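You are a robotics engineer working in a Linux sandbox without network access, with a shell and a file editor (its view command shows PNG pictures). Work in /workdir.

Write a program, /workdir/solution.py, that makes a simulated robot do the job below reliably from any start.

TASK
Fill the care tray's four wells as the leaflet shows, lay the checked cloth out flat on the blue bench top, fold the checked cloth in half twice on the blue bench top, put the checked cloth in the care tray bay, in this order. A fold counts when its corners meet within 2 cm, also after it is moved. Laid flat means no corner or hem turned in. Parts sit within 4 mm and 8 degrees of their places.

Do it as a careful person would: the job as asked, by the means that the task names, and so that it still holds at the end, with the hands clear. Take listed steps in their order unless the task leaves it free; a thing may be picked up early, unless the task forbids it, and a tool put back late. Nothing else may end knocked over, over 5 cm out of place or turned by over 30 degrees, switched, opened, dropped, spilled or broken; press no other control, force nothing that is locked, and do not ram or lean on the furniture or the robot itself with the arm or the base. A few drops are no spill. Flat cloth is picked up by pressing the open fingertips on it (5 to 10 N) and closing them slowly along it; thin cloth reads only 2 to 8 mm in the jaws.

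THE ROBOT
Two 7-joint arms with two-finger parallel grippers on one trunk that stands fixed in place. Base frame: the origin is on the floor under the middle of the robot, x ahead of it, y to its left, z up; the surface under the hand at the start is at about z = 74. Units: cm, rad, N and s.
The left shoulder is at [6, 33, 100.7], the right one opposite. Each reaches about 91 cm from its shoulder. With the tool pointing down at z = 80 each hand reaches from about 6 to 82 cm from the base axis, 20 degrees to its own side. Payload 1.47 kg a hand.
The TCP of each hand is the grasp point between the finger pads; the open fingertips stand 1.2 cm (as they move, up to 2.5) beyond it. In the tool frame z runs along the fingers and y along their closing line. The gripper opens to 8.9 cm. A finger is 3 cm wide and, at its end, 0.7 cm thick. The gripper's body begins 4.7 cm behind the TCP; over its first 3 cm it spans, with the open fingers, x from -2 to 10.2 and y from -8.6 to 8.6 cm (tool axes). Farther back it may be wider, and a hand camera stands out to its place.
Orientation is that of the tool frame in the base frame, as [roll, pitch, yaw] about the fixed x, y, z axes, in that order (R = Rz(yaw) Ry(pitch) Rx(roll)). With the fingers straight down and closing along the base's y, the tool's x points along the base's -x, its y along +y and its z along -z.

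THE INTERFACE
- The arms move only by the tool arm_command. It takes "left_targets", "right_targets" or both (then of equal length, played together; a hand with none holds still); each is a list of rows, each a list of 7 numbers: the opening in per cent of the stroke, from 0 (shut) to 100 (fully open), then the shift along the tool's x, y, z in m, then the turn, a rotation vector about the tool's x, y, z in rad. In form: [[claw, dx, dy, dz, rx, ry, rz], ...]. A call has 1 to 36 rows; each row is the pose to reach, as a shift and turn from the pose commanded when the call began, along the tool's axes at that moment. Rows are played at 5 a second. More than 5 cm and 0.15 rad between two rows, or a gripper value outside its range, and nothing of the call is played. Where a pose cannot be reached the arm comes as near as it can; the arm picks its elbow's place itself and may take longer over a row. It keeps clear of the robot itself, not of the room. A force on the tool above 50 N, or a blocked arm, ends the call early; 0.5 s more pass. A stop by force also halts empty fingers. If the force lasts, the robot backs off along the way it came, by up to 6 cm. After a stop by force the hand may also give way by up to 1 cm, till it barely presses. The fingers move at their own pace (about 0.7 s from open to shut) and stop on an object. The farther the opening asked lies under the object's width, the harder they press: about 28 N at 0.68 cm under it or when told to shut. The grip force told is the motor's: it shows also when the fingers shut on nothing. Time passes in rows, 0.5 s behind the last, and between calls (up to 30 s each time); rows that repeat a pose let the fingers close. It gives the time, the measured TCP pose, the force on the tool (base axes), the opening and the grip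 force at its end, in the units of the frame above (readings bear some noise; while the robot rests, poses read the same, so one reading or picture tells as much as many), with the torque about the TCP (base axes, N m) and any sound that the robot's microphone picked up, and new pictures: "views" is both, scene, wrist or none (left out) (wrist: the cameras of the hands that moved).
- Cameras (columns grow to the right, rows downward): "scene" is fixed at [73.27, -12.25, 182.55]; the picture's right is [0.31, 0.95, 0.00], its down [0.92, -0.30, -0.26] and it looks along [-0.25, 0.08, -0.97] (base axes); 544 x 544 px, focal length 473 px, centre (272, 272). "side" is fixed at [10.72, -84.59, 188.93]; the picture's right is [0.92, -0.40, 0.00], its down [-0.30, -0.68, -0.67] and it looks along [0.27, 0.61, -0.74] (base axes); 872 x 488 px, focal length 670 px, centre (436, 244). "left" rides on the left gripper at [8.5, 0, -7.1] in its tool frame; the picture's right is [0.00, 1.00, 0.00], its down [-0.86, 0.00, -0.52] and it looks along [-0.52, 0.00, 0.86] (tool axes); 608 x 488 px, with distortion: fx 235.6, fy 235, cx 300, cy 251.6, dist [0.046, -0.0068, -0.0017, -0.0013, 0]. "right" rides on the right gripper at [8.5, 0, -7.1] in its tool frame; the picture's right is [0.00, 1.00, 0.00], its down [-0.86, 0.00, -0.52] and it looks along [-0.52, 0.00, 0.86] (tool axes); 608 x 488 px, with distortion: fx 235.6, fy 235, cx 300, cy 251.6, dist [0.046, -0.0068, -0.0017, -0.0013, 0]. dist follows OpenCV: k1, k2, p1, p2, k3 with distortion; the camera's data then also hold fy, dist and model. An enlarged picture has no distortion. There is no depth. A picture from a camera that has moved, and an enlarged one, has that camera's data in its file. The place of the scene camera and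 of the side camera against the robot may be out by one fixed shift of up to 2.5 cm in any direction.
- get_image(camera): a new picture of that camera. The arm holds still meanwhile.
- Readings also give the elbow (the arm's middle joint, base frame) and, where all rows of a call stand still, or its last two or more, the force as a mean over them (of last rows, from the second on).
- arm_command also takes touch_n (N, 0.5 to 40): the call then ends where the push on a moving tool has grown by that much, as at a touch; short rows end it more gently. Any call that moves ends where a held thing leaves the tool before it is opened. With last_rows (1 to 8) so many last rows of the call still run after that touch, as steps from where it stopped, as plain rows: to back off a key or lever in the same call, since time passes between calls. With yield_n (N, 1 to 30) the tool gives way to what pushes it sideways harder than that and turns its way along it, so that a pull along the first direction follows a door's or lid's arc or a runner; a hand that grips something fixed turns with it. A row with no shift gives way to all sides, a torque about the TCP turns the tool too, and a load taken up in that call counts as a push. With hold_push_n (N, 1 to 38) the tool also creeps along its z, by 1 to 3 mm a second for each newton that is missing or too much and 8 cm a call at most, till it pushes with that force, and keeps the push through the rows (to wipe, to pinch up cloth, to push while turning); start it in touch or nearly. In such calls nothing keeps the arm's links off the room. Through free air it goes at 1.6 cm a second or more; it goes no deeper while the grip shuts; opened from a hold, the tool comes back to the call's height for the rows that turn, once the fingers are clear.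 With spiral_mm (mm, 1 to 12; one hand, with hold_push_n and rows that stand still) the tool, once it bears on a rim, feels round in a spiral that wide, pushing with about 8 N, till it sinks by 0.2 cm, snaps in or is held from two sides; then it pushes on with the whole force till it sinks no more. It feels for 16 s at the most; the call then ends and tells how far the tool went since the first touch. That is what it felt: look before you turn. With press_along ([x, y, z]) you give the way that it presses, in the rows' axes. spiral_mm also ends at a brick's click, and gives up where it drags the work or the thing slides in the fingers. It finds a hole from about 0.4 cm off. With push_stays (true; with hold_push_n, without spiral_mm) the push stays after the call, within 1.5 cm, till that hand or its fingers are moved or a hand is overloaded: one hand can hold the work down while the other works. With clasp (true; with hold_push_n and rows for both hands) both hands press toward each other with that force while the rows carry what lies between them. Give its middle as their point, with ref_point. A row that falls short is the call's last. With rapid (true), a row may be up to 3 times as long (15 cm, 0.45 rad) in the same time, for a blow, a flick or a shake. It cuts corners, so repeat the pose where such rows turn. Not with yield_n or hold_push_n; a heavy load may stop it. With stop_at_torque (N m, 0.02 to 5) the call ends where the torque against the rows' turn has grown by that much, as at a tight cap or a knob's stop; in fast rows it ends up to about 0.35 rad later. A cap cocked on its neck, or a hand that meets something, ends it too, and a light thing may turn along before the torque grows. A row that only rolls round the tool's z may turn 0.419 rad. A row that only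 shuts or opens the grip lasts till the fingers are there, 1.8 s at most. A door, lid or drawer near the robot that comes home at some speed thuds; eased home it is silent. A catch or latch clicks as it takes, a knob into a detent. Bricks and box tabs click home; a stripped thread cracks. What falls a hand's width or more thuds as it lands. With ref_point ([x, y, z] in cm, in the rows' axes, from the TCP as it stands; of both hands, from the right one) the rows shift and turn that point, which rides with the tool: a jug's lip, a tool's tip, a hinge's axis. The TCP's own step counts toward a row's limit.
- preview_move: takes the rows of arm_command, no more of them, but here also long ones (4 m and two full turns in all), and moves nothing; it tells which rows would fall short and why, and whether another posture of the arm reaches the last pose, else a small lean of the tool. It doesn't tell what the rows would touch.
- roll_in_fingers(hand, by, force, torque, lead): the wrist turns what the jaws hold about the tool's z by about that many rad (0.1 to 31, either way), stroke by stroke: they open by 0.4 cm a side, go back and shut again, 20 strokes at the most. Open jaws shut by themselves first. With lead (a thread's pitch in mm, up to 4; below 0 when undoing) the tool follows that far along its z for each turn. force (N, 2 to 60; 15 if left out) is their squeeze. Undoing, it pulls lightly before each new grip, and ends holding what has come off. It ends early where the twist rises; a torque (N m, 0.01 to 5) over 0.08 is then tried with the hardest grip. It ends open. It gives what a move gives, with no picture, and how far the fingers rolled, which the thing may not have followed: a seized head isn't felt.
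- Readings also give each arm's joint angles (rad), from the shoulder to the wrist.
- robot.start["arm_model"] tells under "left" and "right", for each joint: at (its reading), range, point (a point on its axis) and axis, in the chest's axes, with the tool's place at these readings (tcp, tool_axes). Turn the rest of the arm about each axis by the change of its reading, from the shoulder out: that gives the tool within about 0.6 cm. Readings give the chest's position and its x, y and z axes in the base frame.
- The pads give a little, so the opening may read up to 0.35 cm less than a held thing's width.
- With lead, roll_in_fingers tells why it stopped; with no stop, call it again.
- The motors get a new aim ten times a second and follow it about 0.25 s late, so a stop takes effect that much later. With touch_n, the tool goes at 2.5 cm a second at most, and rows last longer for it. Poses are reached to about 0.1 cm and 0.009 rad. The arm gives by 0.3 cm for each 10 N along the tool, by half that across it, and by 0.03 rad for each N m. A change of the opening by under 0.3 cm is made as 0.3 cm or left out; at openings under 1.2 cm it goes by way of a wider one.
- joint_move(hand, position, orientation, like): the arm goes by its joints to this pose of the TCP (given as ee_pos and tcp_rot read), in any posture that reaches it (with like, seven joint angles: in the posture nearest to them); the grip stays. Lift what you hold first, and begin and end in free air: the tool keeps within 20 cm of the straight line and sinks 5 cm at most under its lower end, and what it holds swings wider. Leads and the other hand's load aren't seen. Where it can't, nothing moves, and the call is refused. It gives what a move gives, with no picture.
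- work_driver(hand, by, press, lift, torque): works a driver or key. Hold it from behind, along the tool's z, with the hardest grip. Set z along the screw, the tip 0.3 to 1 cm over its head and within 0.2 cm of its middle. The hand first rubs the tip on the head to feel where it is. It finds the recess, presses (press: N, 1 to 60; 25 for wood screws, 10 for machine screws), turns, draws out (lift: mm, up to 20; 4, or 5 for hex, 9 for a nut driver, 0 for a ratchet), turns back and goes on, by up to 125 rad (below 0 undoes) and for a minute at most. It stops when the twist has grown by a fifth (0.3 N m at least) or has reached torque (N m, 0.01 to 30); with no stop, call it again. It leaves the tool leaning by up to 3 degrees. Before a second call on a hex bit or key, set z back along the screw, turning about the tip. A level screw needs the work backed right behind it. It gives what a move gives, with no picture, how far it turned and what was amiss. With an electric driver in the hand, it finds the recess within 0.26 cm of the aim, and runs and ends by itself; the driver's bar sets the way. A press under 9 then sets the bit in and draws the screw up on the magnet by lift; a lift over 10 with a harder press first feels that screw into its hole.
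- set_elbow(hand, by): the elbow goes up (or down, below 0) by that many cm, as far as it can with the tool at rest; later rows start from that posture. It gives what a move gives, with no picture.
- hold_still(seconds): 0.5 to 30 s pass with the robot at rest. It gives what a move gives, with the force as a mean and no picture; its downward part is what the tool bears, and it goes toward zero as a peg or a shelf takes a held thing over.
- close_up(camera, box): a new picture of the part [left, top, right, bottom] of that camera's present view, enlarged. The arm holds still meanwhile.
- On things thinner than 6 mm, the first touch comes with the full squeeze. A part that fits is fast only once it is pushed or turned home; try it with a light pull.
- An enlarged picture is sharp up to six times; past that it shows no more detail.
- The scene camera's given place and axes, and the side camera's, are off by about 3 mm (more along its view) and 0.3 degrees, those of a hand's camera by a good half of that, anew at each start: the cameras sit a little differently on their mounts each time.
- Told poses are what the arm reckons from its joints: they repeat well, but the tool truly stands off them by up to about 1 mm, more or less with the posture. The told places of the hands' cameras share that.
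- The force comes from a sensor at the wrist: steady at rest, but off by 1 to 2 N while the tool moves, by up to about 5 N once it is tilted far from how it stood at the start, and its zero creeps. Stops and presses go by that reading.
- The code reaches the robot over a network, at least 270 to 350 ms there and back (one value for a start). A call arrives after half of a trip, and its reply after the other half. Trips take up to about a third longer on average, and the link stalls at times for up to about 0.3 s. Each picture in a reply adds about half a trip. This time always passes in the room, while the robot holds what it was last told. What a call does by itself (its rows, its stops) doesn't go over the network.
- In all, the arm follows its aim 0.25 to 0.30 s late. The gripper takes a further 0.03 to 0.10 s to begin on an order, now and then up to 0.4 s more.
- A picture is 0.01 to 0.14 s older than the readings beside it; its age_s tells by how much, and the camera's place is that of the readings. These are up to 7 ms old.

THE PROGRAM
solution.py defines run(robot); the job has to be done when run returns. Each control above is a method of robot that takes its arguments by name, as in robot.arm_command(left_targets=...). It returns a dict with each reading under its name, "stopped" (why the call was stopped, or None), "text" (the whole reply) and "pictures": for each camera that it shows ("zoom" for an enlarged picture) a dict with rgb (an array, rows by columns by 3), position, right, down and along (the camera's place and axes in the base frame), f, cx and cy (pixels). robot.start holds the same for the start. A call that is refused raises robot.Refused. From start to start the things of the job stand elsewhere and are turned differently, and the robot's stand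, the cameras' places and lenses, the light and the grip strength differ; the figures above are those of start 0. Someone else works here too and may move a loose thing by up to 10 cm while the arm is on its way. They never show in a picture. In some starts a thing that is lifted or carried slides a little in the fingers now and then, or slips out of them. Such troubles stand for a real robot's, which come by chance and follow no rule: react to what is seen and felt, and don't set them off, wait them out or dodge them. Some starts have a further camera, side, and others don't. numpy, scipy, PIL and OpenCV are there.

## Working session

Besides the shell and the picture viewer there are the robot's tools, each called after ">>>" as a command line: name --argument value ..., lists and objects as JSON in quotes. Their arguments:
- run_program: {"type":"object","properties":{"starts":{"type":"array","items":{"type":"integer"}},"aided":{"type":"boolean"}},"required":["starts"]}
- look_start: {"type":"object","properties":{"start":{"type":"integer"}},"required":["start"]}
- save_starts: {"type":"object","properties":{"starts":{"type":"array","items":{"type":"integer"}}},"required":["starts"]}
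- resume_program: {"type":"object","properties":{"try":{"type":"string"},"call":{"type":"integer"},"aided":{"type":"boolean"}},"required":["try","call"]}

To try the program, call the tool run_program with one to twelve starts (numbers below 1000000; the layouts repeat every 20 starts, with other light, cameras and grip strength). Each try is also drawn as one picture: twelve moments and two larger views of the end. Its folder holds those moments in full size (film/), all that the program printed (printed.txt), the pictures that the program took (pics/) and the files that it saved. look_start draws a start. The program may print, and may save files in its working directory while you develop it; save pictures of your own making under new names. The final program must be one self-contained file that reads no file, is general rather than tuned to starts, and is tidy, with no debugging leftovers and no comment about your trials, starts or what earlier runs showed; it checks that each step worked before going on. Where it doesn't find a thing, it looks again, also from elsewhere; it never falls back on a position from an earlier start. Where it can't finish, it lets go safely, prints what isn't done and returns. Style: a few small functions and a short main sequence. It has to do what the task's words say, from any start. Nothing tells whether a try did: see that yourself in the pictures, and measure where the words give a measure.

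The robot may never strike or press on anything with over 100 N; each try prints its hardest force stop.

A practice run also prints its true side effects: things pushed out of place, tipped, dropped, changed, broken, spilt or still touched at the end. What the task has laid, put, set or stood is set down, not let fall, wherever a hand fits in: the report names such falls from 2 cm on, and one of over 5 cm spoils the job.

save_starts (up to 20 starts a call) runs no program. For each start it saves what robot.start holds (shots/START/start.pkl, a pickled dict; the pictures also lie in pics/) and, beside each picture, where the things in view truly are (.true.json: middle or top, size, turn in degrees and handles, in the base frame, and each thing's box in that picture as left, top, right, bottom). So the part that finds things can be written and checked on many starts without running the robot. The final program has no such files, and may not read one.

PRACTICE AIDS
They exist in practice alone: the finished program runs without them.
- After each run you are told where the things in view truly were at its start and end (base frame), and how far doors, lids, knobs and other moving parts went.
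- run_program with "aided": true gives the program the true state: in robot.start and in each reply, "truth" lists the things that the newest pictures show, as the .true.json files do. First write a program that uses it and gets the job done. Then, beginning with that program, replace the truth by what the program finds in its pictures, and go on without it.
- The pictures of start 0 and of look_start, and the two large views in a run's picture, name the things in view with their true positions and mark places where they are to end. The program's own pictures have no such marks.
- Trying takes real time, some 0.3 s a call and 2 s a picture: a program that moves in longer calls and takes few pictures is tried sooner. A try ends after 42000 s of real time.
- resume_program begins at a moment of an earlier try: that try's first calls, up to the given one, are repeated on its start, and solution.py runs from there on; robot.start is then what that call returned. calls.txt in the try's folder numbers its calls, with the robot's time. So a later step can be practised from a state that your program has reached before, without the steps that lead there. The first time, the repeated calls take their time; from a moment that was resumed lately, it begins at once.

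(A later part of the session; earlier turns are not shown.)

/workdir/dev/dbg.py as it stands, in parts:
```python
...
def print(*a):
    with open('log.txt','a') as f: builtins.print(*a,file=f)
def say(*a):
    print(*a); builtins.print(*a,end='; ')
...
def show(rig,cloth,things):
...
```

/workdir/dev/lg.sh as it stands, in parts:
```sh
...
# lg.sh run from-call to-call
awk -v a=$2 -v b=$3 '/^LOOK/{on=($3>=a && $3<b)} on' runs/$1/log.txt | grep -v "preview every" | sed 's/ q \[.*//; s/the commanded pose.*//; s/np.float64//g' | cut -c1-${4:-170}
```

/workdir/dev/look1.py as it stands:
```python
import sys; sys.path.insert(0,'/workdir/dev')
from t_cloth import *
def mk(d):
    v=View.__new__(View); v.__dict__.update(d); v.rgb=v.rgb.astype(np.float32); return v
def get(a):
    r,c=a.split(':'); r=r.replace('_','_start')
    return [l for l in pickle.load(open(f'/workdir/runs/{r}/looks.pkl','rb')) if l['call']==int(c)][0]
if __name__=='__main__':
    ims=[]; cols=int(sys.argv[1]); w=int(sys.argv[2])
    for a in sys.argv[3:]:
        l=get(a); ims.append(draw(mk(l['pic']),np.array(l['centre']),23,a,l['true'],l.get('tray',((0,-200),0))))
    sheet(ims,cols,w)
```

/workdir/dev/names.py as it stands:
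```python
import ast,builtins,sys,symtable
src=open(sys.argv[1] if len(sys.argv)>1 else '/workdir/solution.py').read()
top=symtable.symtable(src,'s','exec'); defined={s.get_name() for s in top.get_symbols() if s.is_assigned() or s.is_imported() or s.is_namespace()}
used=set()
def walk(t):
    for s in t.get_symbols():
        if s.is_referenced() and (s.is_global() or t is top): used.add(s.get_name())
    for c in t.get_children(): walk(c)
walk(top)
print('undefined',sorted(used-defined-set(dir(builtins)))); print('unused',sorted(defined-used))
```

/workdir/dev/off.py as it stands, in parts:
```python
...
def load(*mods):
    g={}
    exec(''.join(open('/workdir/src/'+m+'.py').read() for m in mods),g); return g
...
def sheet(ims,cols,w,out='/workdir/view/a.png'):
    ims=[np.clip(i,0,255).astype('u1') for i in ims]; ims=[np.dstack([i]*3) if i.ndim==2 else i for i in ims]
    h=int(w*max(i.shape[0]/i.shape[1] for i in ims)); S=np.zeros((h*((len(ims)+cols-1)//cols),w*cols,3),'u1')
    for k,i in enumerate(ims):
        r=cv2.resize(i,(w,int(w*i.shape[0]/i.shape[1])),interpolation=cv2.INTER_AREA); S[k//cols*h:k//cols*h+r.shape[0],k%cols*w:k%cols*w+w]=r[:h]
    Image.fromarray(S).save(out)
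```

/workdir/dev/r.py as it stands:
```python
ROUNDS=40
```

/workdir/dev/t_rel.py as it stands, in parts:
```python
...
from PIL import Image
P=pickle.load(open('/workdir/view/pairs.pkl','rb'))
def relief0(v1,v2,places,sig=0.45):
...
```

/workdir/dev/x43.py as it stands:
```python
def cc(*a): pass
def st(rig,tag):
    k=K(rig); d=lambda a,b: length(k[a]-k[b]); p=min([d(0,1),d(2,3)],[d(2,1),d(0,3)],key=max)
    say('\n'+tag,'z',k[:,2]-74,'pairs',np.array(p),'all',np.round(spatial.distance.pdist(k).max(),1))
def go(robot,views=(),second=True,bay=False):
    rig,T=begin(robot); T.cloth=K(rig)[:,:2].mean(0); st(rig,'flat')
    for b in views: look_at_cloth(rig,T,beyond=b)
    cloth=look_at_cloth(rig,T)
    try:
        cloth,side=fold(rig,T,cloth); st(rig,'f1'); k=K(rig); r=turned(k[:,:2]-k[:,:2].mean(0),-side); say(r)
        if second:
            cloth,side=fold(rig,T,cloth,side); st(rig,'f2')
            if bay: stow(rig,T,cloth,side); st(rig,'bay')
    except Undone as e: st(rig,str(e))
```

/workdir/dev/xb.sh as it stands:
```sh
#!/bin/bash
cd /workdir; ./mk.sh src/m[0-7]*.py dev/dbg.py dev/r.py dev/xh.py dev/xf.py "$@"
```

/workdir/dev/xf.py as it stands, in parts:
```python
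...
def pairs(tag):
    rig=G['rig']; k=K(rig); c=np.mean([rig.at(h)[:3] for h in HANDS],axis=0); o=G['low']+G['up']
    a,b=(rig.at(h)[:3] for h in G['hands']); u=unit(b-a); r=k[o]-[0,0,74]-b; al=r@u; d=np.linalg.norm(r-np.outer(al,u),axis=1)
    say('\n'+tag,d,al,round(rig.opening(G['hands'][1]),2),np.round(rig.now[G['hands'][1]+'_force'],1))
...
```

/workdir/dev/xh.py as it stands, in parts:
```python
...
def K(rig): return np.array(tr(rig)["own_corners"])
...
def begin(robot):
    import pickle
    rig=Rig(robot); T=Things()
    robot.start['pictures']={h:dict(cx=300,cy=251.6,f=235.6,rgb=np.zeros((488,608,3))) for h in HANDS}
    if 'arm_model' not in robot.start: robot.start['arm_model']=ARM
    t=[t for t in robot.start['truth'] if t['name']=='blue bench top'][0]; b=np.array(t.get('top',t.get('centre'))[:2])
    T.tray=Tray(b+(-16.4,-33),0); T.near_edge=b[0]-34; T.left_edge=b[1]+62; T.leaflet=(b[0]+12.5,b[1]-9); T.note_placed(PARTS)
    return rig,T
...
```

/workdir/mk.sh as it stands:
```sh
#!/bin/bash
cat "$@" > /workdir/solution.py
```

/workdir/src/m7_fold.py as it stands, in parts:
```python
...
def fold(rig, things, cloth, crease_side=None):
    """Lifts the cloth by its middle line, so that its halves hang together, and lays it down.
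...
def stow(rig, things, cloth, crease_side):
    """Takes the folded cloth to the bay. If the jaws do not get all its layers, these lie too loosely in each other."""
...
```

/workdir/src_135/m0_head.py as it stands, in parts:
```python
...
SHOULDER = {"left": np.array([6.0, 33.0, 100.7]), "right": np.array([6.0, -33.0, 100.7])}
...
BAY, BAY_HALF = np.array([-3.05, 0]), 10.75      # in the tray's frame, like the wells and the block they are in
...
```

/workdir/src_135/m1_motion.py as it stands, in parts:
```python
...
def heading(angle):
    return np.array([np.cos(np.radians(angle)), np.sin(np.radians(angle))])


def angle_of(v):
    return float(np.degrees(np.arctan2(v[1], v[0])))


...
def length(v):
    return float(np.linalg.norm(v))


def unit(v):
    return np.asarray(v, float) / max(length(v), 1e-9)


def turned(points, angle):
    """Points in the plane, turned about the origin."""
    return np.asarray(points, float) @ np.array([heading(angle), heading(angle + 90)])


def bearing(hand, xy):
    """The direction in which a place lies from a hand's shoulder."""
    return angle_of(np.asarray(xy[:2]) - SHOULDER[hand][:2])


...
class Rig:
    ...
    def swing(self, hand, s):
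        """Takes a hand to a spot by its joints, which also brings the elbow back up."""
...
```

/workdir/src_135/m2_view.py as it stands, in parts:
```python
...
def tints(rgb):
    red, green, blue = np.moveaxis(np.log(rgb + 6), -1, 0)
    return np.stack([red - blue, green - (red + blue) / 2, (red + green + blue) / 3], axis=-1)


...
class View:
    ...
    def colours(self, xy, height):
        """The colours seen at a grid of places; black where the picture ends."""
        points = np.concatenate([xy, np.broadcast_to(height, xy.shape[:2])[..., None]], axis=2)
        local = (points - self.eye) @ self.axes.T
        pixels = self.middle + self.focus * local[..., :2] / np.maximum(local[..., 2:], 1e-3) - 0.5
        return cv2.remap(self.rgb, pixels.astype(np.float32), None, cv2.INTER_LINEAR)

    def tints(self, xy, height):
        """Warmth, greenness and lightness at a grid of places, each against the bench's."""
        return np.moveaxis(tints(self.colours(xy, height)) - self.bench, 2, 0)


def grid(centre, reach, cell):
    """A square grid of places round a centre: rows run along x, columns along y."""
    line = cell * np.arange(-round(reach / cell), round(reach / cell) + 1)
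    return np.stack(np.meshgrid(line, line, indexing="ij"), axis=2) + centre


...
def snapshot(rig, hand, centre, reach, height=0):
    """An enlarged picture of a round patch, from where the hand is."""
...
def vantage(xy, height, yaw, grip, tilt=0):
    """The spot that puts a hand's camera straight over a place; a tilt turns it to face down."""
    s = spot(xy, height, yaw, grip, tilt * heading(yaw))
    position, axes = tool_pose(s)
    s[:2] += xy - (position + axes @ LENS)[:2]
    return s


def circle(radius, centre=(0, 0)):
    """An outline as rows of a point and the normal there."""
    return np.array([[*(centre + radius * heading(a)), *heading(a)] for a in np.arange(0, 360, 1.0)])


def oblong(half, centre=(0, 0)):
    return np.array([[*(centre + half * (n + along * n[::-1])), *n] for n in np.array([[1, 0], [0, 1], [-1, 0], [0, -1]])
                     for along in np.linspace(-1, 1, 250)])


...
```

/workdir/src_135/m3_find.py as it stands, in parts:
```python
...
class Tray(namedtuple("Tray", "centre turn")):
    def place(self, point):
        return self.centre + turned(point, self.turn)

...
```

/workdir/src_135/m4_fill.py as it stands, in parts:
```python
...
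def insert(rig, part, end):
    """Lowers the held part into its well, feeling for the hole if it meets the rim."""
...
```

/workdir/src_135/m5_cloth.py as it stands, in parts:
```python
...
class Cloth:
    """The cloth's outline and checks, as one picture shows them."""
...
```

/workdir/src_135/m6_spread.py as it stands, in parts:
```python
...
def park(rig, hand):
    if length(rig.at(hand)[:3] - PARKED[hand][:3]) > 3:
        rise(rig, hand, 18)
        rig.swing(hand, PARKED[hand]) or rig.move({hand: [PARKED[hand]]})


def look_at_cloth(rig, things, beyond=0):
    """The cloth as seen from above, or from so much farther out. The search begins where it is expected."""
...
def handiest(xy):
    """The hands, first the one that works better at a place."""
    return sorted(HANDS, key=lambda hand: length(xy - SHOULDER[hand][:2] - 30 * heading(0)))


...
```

View /workdir/view/b.png

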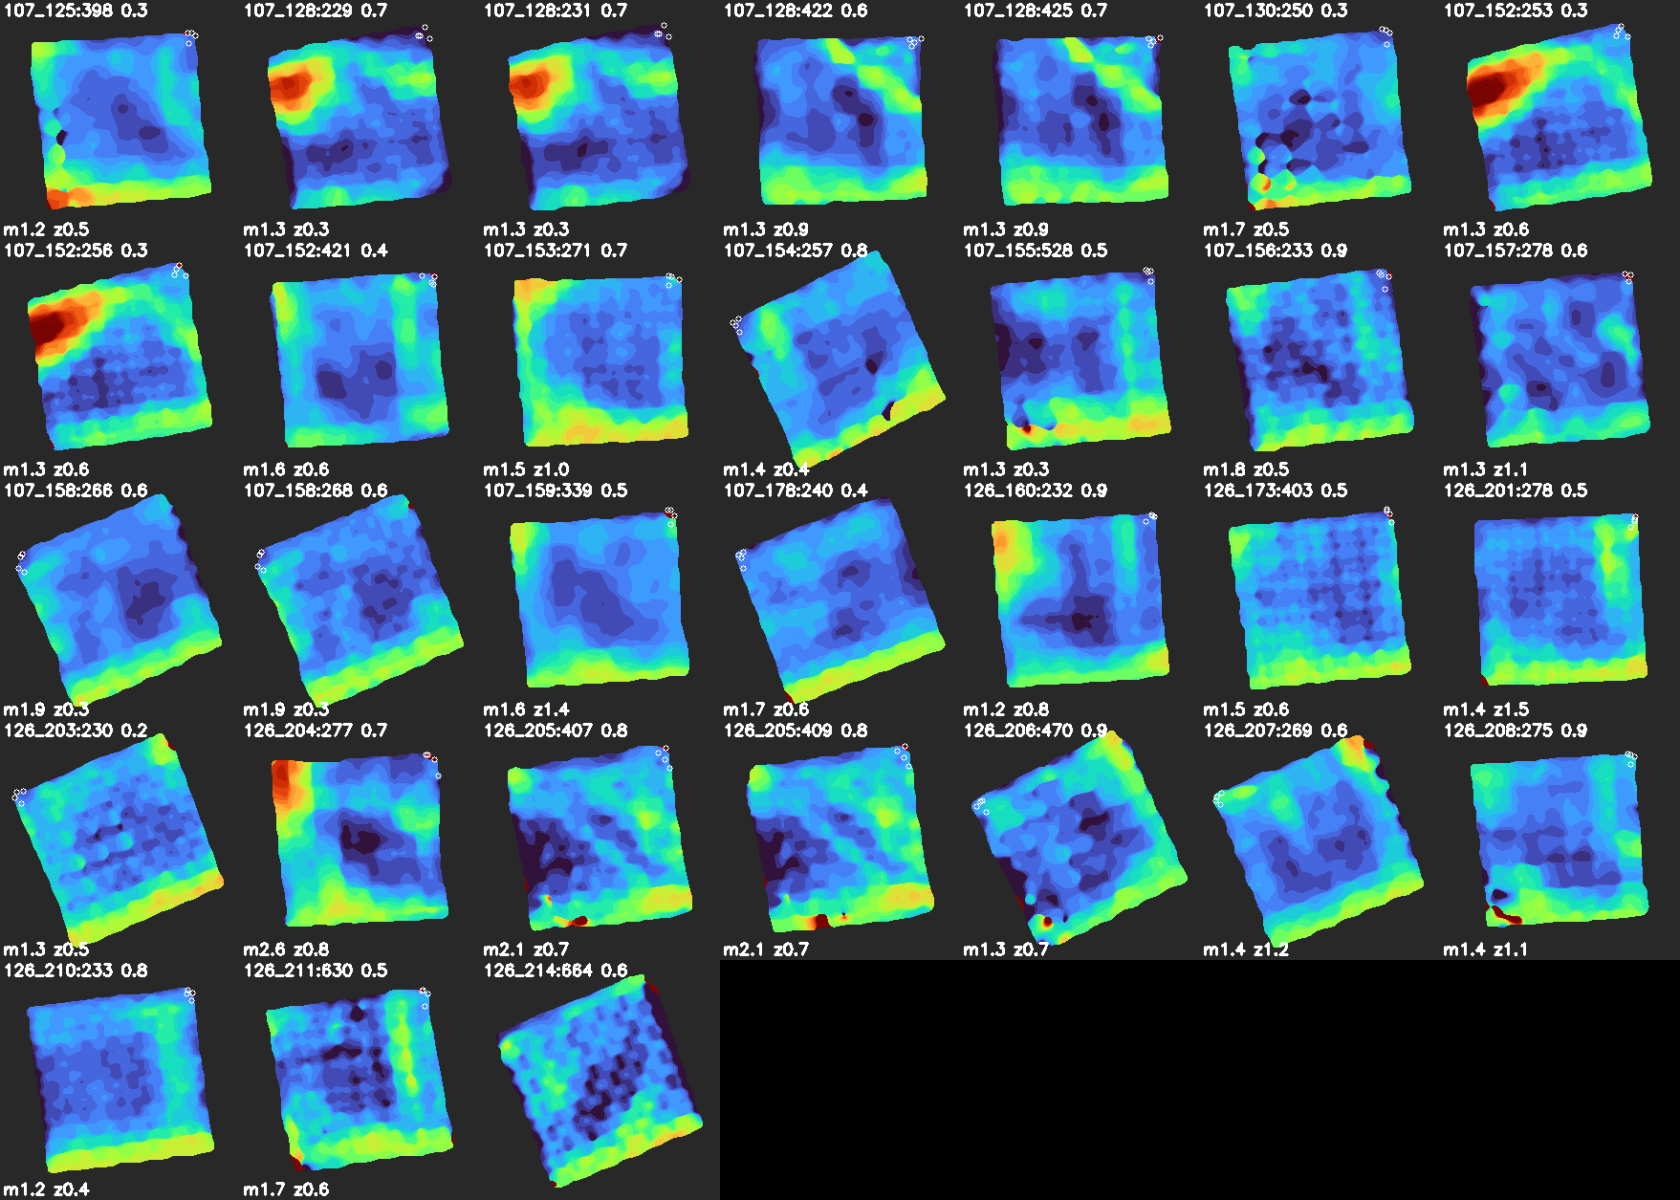

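View /workdir/view/a.png

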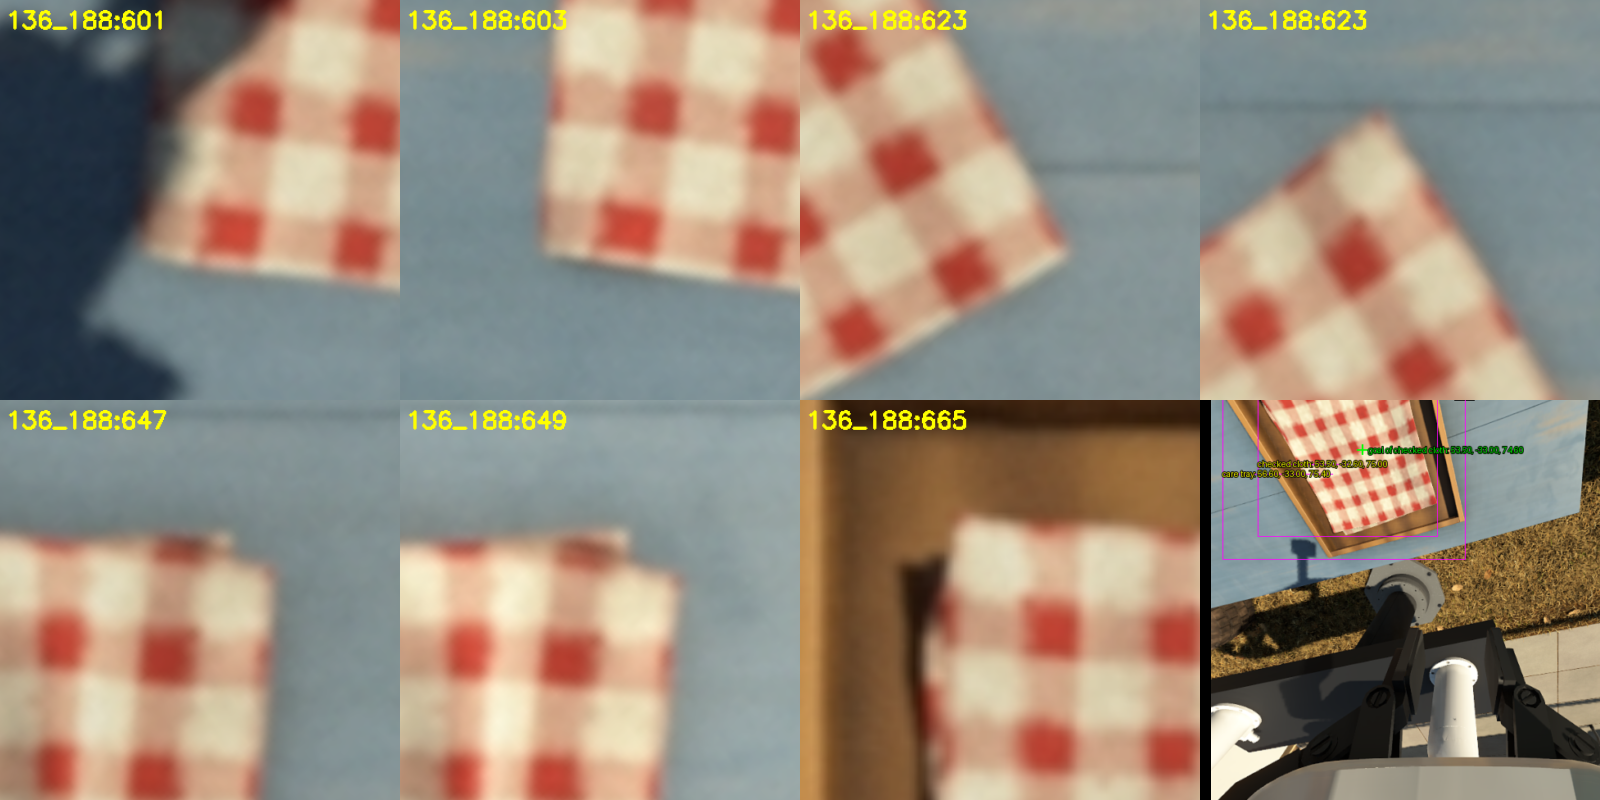

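```bash
cd /workdir; grep -n close_up runs/136_start191/calls.txt | tail -16 | tr '\n' ';'; echo; grep -n close_up runs/136_start188/calls.txt | tail -12 | tr '\n' ';'; ls runs/136_start191/pics | grep png | tail -14 | tr '\n' ' '
cat > dev/x49.py <<'E'
import pickle
S=[]
def shoot(rig,T,cloth,which,tag,insets=(14,)):
    corners=cloth.oblong()[0]
    for i in which:
        corner=corners[i]; inward=unit(unit(corners[i-1]-corner)+unit(corners[i-3]-corner))
        hand,other=handiest(corner+14*inward); park(rig,other)
        for inset in insets:
            views=[]
            for aside in (-13,13):
                eye=corner+turned((inset,aside),angle_of(inward))
                tilt=np.clip(length(eye-SHOULDER[hand][:2])-12,15,31)
                ok=rig.swing(hand,vantage(eye,35,bearing(hand,eye),100,tilt))
                v=snapshot(rig,hand,corner+3*inward,8); views.append(dict(v.__dict__,rgb=v.rgb.astype('u1')))
                if not ok: say('noswing')
            S.append(dict(tag=tag,corner=corner,inward=inward,v=views,true=K(rig),inset=inset)); pickle.dump(S,open('stereo.pkl','wb'))
def near(rig,cloth): return int(np.argmin(np.linalg.norm(cloth.oblong()[0]-K(rig)[:,:2].mean(0),axis=1)))
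def run(robot):
    rig,T=begin(robot); T.cloth=K(rig)[:,:2].mean(0); k=K(rig); say(k)
    cloth=look_at_cloth(rig,T); side=angle_of(cloth.centre-k[:,:2].mean(0)); say('side',round(side))
    shoot(rig,T,cloth,np.argsort(cloth.oblong()[0]@heading(side))[:2],'f1')
    try:
        cloth=look_at_cloth(rig,T)
        cloth,side=fold(rig,T,cloth,side); st(rig,'f2'); shoot(rig,T,cloth,[near(rig,cloth)],'f2')
        stow(rig,T,cloth,side); st(rig,'bay'); cloth=look_at_cloth(rig,T); shoot(rig,T,cloth,[near(rig,cloth)],'bay',(14,20))
    except Undone as e: st(rig,str(e))
E
dev/xb.sh dev/x43.py dev/x49.py
```

```text
146:146 361.6 s close_up;157:157 387.2 s close_up;159:159 389.5 s close_up;178:178 437.7 s close_up;199:199 501.1 s close_up;201:201 503.4 s close_up;203:203 506.6 s close_up;215:215 543.0 s close_up;217:217 548.4 s close_up;219:219 551.3 s close_up;221:221 554.4 s close_up;223:223 556.5 s close_up;225:225 558.9 s close_up;227:227 561.2 s close_up;229:229 563.6 s close_up;231:231 566.5 s close_up;
586:586 1454.7 s close_up;588:588 1458.0 s close_up;590:590 1461.6 s close_up;603:603 1501.3 s close_up;605:605 1506.6 s close_up;607:607 1508.9 s close_up;609:609 1511.5 s close_up;611:611 1513.9 s close_up;613:613 1516.4 s close_up;615:615 1518.9 s close_up;617:617 1521.5 s close_up;619:619 1523.9 s close_up;193_zoom.png 214_zoom.png 238_zoom.png 240_zoom.png 242_zoom.png 255_zoom.png 257_zoom.png 259_zoom.png 262_zoom.png 264_zoom.png 266_zoom.png 268_zoom.png 270_zoom.png 272_zoom.png 
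```

>>> resume_program --try "136_start191" --call 178 --aided true

```text
start 191: the program ran to its end; ended at 588 s after 65 calls; force stops 0; side effects: none; picture: runs/137_start191/film.png
truly, at the start (base frame, cm): flax oil bottle middle [58.4, -43.7, 78.9], turned -39.0 degrees; wax tin middle [50.7, -7.1, 75.7], turned 80.0 degrees; scouring salt jar middle [59.1, -36.5, 77.5], turned -49.0 degrees; pot brush middle [57.6, -21.6, 77.5], turned 89.0 degrees; checked cloth middle [41.1, 31.4, 75.7], its own corners [[36.4, 34.2, 74.1], [30.5, 27.9, 74.7], [46.6, 33.7, 75.7], [49.1, 41.2, 74.4]], 26% lying open; blue bench top top [53.0, 0.0, 74.0], turned -90.0 degrees; care tray bay top [33.5, -33.0, 74.6], turned -90.0 degrees
truly, at the end (base frame, cm): flax oil bottle middle [47.3, -24.8, 80.3], turned -38.0 degrees; wax tin middle [47.2, -30.1, 77.1], turned 82.0 degrees; scouring salt jar middle [47.3, -35.9, 78.9], turned -46.0 degrees; pot brush middle [47.1, -41.1, 78.9], turned 76.0 degrees; checked cloth middle [34.1, -32.5, 75.1], its own corners [[27.9, -23.0, 75.6], [30.1, -26.6, 75.0], [25.1, -26.2, 75.7], [27.2, -23.9, 74.7]], 28% lying open; blue bench top top [53.0, 0.0, 74.0], turned -90.0 degrees; care tray bay top [33.3, -32.9, 74.6], turned -91.0 degrees; care tray middle [36.4, -32.9, 75.4], turned -91.0 degrees
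[[36.0, 24.3, 74.2], [60.3, 6.1, 74.1], [65.4, 7.0, 74.2], [36.3, 24.2, 74.8]]; 2: 53% side -112; 18: 53% FOLD2 195; 41: 28% (4.7) 
f2 z [0.6, 0.4, 0.5, 0.1] pairs [4.3, 0.9] all 4.7; TOW 1.23; 65: 28% (4.2) FLAW 1.41; 
the cloth does not lie folded in the bay z [1.6, 1.0, 1.7, 0.7] pairs [4.3, 3.3] all 5.1;
```

```bash
cd /workdir; cat > dev/t_prof.py <<'E'
import sys; sys.path.insert(0,'/workdir/dev')
from look1 import *
import glob
from PIL import Image
def score(views,corner,inward):
    d=np.arange(-0.6,6,.05); a=np.arange(-1.5,1.5,.05); hs=np.arange(-1,4.5,.05)
    pl=corner+turned(np.stack(np.meshgrid(d,a,indexing='ij'),2),angle_of(inward)); M=[]
    for h in hs:
        A,B=(np.log(v.colours(pl,h)+8) for v in views); A,B=A-A.mean(1,keepdims=True),B-B.mean(1,keepdims=True)
        f=lambda x: ndimage.gaussian_filter1d(x.mean((1,2)),2.5)
        M.append(f(2*A*B)/(f(A*A+B*B)+0.002))
    return d,hs,np.array(M)
if __name__=='__main__':
    ims=[]
    for r in sys.argv[1:]:
        for s in pickle.load(open(glob.glob(f'/workdir/runs/{r}*/stereo.pkl')[0],'rb')):
            views=list(map(mk,s['v'])); c,u=s['corner'],s['inward']
            pl=c+turned(np.stack(np.meshgrid(np.arange(-2,6,.025),np.arange(-4,4,.025),indexing='ij'),2),angle_of(u))
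            for v in views:
                im=np.ascontiguousarray(v.colours(pl,0.3+0.6*(s['tag']=='bay')).astype('u1')); cv2.putText(im,r+s['tag']+str(s['inset']),(3,18),0,.6,(255,255,0),2); ims.append(im)
            d,hs,M=score(views,c,u); im=cv2.resize(cv2.applyColorMap((np.clip(M,0,1)**3*255).astype('u1'),cv2.COLORMAP_INFERNO)[::-1,:,::-1],(320,320)).copy()
            px=lambda dd,h:(int((dd+.6)/6.6*320),int(320-(h+1)/5.5*320))
            for j in range(0,len(d),2):
                if M[:,j].max()>.7: cv2.circle(im,px(d[j],hs[M[:,j].argmax()]),1,(0,0,255),-1)
            for h in range(4): cv2.line(im,px(-.6,h),px(-.2,h),(255,255,255),1)
            for k in s['true']: cv2.circle(im,px((k[:2]-c)@u,k[2]-74),4,(0,255,0),1)
            ims.append(im); print(r,s['tag'],hs[M.argmax(0)][12::10].round(2).tolist(),M.max(0)[12::10].round(2).tolist())
    sheet(ims,6,280)
E
python3 dev/t_prof.py 137
```

```text
137 f1 [0.2, 0.95, 0.75, 0.85, 0.55, 0.45, 0.75, 1.0, 0.4, 0.6, 0.65, 0.65] [0.18000000715255737, 0.10999999940395355, 0.6800000071525574, 0.75, 0.8399999737739563, 0.9200000166893005, 0.9700000286102295, 0.9599999785423279, 0.4099999964237213, 0.8899999856948853, 0.9700000286102295, 0.8700000047683716]
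137 f1 [-1.0, 0.2, 0.75, 0.75, 0.6, 0.75, 1.05, 0.7, 0.95, 1.05, 0.7, 1.0] [0.12999999523162842, 0.20000000298023224, 0.3700000047683716, 0.6899999976158142, 0.8899999856948853, 0.9399999976158142, 0.6100000143051147, 0.8999999761581421, 0.9599999785423279, 0.8899999856948853, 0.4099999964237213, 0.9300000071525574]
137 f2 [4.25, 0.05, 0.6, 0.6, 1.05, 0.8, 1.2, 1.15, 1.4, 1.5, 1.65, 1.45] [0.029999999329447746, 0.23000000417232513, 0.38999998569488525, 0.6600000262260437, 0.7599999904632568, 0.8799999952316284, 0.6600000262260437, 0.8100000023841858, 0.9599999785423279, 0.9200000166893005, 0.5899999737739563, 0.8700000047683716]
```

View /workdir/view/a.png

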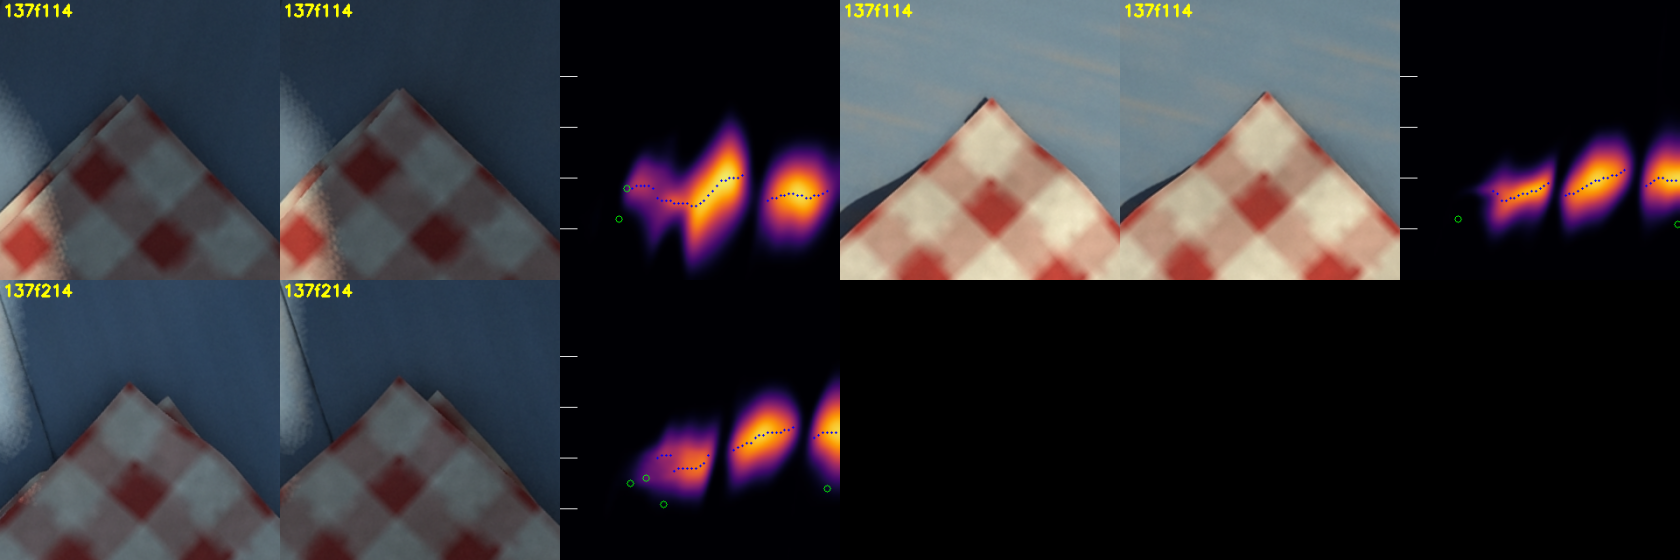

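```bash
cd /workdir; cat > dev/x50.py <<'E'
def run(robot):
    rig,T=begin(robot); T.cloth=T.tray.place(BAY); say(K(rig))
    cloth=look_at_cloth(rig,T); shoot(rig,T,cloth,[near(rig,cloth)],'bay',(6,14,20))
E
dev/xb.sh dev/x43.py dev/x49.py dev/x50.py
```

```text
(no output)
```

>>> resume_program --try "136_start188" --call 603 --aided true

```text
start 188: the program ran to its end; ended at 1519 s after 14 calls; force stops 0; side effects: none; picture: runs/138_start188/film.png
truly, at the start (base frame, cm): flax oil bottle middle [76.1, -24.0, 78.9], turned 114.0 degrees; wax tin middle [75.5, -46.4, 75.7], turned 89.0 degrees; scouring salt jar middle [76.5, -32.6, 77.5], turned 84.0 degrees; pot brush middle [61.5, -3.1, 77.5], turned 11.0 degrees; checked cloth middle [58.5, 41.4, 75.8], its own corners [[53.7, 42.2, 74.1], [49.6, 36.0, 75.1], [64.9, 45.5, 74.1], [60.3, 53.5, 74.1]], 26% lying open; blue bench top top [73.0, 0.0, 74.0], turned -90.0 degrees; care tray bay top [53.6, -33.0, 74.6], turned -90.0 degrees; care tray middle [56.6, -33.0, 75.4], turned -90.0 degrees; leaflet middle [94.5, -35.1, 87.3], turned -89.0 degrees
truly, at the end (base frame, cm): flax oil bottle middle [67.4, -24.8, 80.3], turned 27.0 degrees; wax tin middle [67.4, -30.3, 77.1], turned 170.0 degrees; scouring salt jar middle [67.5, -35.9, 78.9], turned 143.0 degrees; pot brush middle [67.4, -41.2, 78.9], turned 13.0 degrees; checked cloth middle [53.5, -32.6, 75.0], its own corners [[61.2, -24.3, 75.1], [61.1, -24.6, 74.8], [61.3, -25.3, 77.1], [60.6, -25.5, 76.5]], 26% lying open; blue bench top top [73.0, 0.0, 74.0], turned -90.0 degrees; care tray bay top [53.5, -33.0, 74.6], turned -90.0 degrees; care tray middle [56.6, -33.0, 75.4], turned -90.0 degrees
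[[61.2, -24.3, 75.1], [61.1, -24.6, 74.8], [61.3, -25.3, 77.1], [60.6, -25.5, 76.5]]; 2: 26% (1.3)
```

```bash
cd /workdir; python3 dev/t_prof.py 138 | cut -c1-90
```

```text
138 bay [0.3, 0.35, 1.65, 2.5, 1.8, 1.85, 1.7, 1.35, 1.2, 1.05, 1.1, 1.15] [0.930000007152
138 bay [0.35, 0.75, 1.7, 2.4, 1.8, 1.85, 1.75, 1.4, 1.25, 1.15, 1.1, 1.2] [0.930000007152
138 bay [0.35, 0.85, 1.65, 2.25, 1.65, 1.8, 1.65, 1.3, 1.15, 1.0, 1.05, 1.1] [0.8000000119
```

View /workdir/view/a.png

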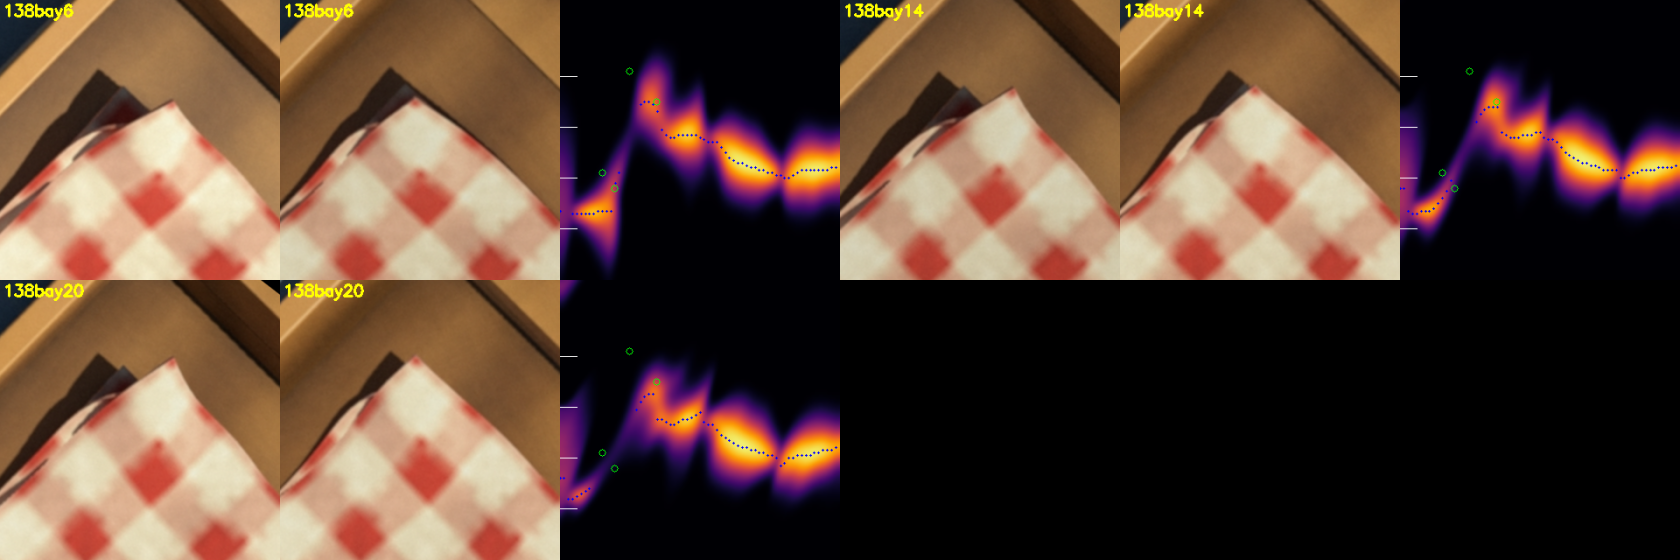

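```bash
cd /workdir; sed -n 1,14p src/m2_view.py; cat > dev/t_tip.py <<'E'
import sys; sys.path.insert(0,'/workdir/dev')
from look1 import *
import glob
from multiprocessing import Pool
def tip_height(views,corner,inward,level,show=None):
    local=grid((6,0),8,.05); places=corner+turned(local,angle_of(inward))
    def tones(view,xy,h): return np.dstack(view.tints(xy,level+h))*np.float32([1,2,.3])
    a,b=(tones(v,places[110:270,80:240],0) for v in views)
    fit=cv2.matchTemplate(b,a[20:-20,20:-20],cv2.TM_CCOEFF_NORMED)
    shift=turned(0.05*(np.array(np.unravel_index(fit.argmax(),fit.shape))-20),angle_of(inward))
    near=places[20:130,100:221]; loc=local[20:130,100:221]; hs=np.arange(-1,3,.1)
    cost=np.array([cv2.GaussianBlur((cv2.GaussianBlur(tones(views[0],near,h)-tones(views[1],near+shift,h),(0,0),1.5)**2).sum(2),(0,0),SIG) for h in hs])
    H=hs[cost.argmin(0)]; sure=(cost.min(0)+EPS<RAT*cost[hs<0.5].min(0))&(np.abs(loc[...,1])<loc[...,0])&(loc[...,0]<2.7)
    out=np.sort(np.where(sure,H,0).ravel())[-N]
    if show is not None:
        show+= [cv2.resize(v.colours(near,level).astype('u1'),(240,220)) for v in views]
        im=cv2.applyColorMap(np.clip((H+1)/4*255,0,255).astype('u1'),cv2.COLORMAP_TURBO)[...,::-1]*np.where(sure,1,.4)[...,None]
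        im=cv2.resize(im.astype('u1'),(240,220),interpolation=0); cv2.putText(im,'%.1f'%out,(3,18),0,.6,(255,255,255),2); show.append(im)
    return out
SIG,EPS,RAT,N=5,0.002,0.4,30
def one(p):
    v=list(map(mk,p['v'])); cl=Cloth(v[0],grid(p['centre'],26,.1),Tray(*p['tray']),0); c=cl.oblong()[0]; k=p['true']; out=[]
    if p['name']=='126_214:664': k=np.array([[49.8, 13.9, 74.1], [49.3, 13.3, 76.5], [50.3, 14.7, 74.2], [50.5, 14.0, 74.1]])
    if k is None: return out
    for i in range(4):
        n=np.linalg.norm(k[:,:2]-c[i],axis=1)<4
        if n.any(): out.append((round(k[n,2].max()-74,1),p['kind'],round(tip_height(v,c[i],unit(unit(c[i-1]-c[i])+unit(c[i-3]-c[i])),0.1+0.2*p['kind']),1),p['name']))
    return out
if __name__=='__main__':
    ims=[]
    for r in sys.argv[1:]:
        if r=='low':
            R=sorted(sum(Pool(2).map(one,pickle.load(open('/workdir/view/pairs.pkl','rb'))),[])); print(len(R),[x for x in R if x[0]>0.9 or x[2]>0]); continue
        for s in pickle.load(open(glob.glob(f'/workdir/runs/{r}*/stereo.pkl')[0],'rb')):
            k=s['true']; n=np.linalg.norm(k[:,:2]-s['corner'],axis=1)<4
            print(r,s['tag'],s['inset'],'true',round(k[n,2].max()-74,1),'meas %.1f'%tip_height(list(map(mk,s['v'])),s['corner'],s['inward'],dict(f1=.3,f2=.5,bay=1.1,f0=.1)[s['tag']],ims))
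    sheet(ims,6,260)
E
time python3 dev/t_tip.py 137 138 low | sed 's/np.float64//g'
```

```text
# ---------------------------------------------------------------- looking

def tints(rgb):
    red, green, blue = np.moveaxis(np.log(rgb + 6), -1, 0)
    return np.stack([red - blue, green - (red + blue) / 2, (red + green + blue) / 3], axis=-1)


def ramp(values, low, high):
    """Rises from 0 at low to 1 at high."""
    return np.clip((values - low) / (high - low), 0, 1)


137 f1 14 true 0.8 meas 2.9
137 f1 14 true 0.2 meas 0.0
137 f2 14 true 0.6 meas 0.0
138 bay 6 true 3.1 meas 2.9
138 bay 14 true 3.1 meas 2.9
138 bay 20 true 3.1 meas 2.9
111 [((0.1), 0, (2.9), '126_160:185'), ((0.1), 0, (2.9), '126_173:227'), ((0.1), 0, (2.9), '126_173:359'), ((0.1), 0, (2.9), '126_203:183'), ((0.1), 0, (2.9), '126_207:223'), ((0.1), 0, (2.9), '126_207:223'), ((0.1), 0, (2.9), '126_208:229'), ((0.1), 0, (2.9), '126_208:229'), ((0.1), 0, (2.9), '126_208:229'), ((0.1), 0, (2.9), '126_211:400'), ((0.1), 0, (2.9), '126_211:416'), ((0.1), 0, (2.9), '126_211:499'), ((0.1), 0, (2.9), '126_211:587'), ((0.1), 0, (2.9), '126_214:192'), ((0.1), 0, (2.9), '126_214:192'), ((0.1), 0, (2.9), '126_214:548'), ((0.2), 0, (0.7), '126_210:186'), ((0.2), 0, (2.4), '126_201:232'), ((0.3), 0, (2.9), '126_204:231'), ((0.4), 0, (2.9), '126_160:185'), ((0.8), 0, (2.6), '126_206:410'), ((0.8), 2, (2.9), '126_204:277'), ((1.0), 2, (0.0), '107_153:271'), ((1.1), 2, (0.0), '107_157:278'), ((1.1), 2, (0.0), '126_208:275'), ((1.2), 0, (0.0), '126_211:400'), ((1.2), 2, (0.0), '126_207:269'), ((1.4), 2, (0.0), '107_159:339'), ((1.5), 2, (0.0), '126_201:278'), ((1.7), 0, (0.0), '126_214:559'), ((1.8), 0, (0.0), '126_214:548'), ((2.5), 2, (0.0), '126_214:664')]
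real	0m16.111s
user	0m28.949s
sys	0m0.648s
```

View /workdir/view/a.png

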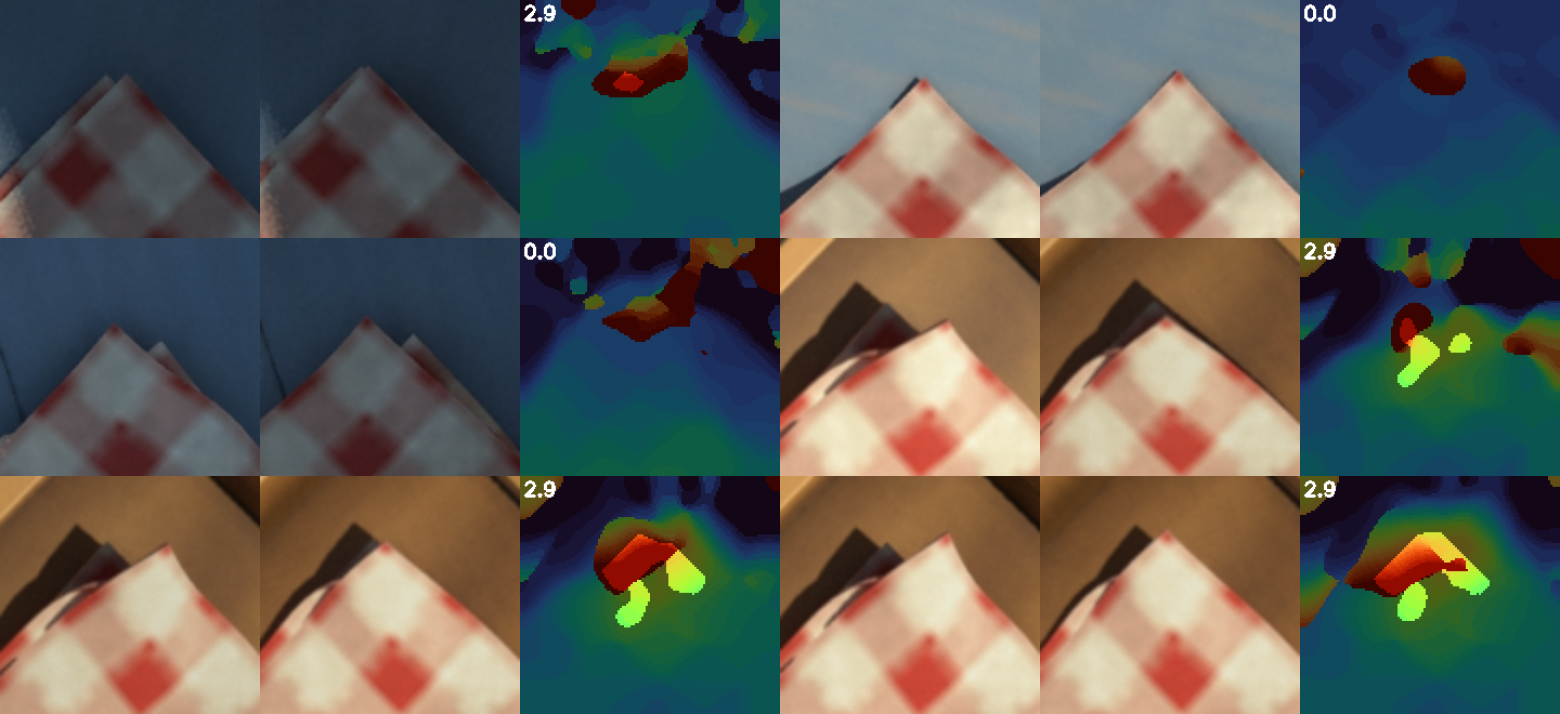

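```bash
cd /workdir; ls; ls src; wc -l src/*.py; cat final.sh; diff -r src src_135 && echo same
```

```text
__pycache__
dev
final.sh
final_108.py
final_135.py
last.sh
mk.sh
mont.py
pics
runs
shots
solution.py
src
src_038
src_044
src_048
src_054
src_064
src_083
src_084
src_096
src_103
src_104
src_107
src_108
src_126
src_135
start0
view
m0_head.py
m1_motion.py
m2_view.py
m3_find.py
m4_fill.py
m5_cloth.py
m6_spread.py
m7_fold.py
   36 src/m0_head.py
  200 src/m1_motion.py
  106 src/m2_view.py
  225 src/m3_find.py
  247 src/m4_fill.py
  178 src/m5_cloth.py
  490 src/m6_spread.py
  161 src/m7_fold.py
 1643 total
#!/bin/bash
cd /workdir
cat src/m[0-7]*.py | grep -v DEBUG | sed 's/except self.robot.Refused as e:/except self.robot.Refused:/' > solution.py
python3 dev/names.py; python3 -m py_compile solution.py && wc -l solution.py
same
```

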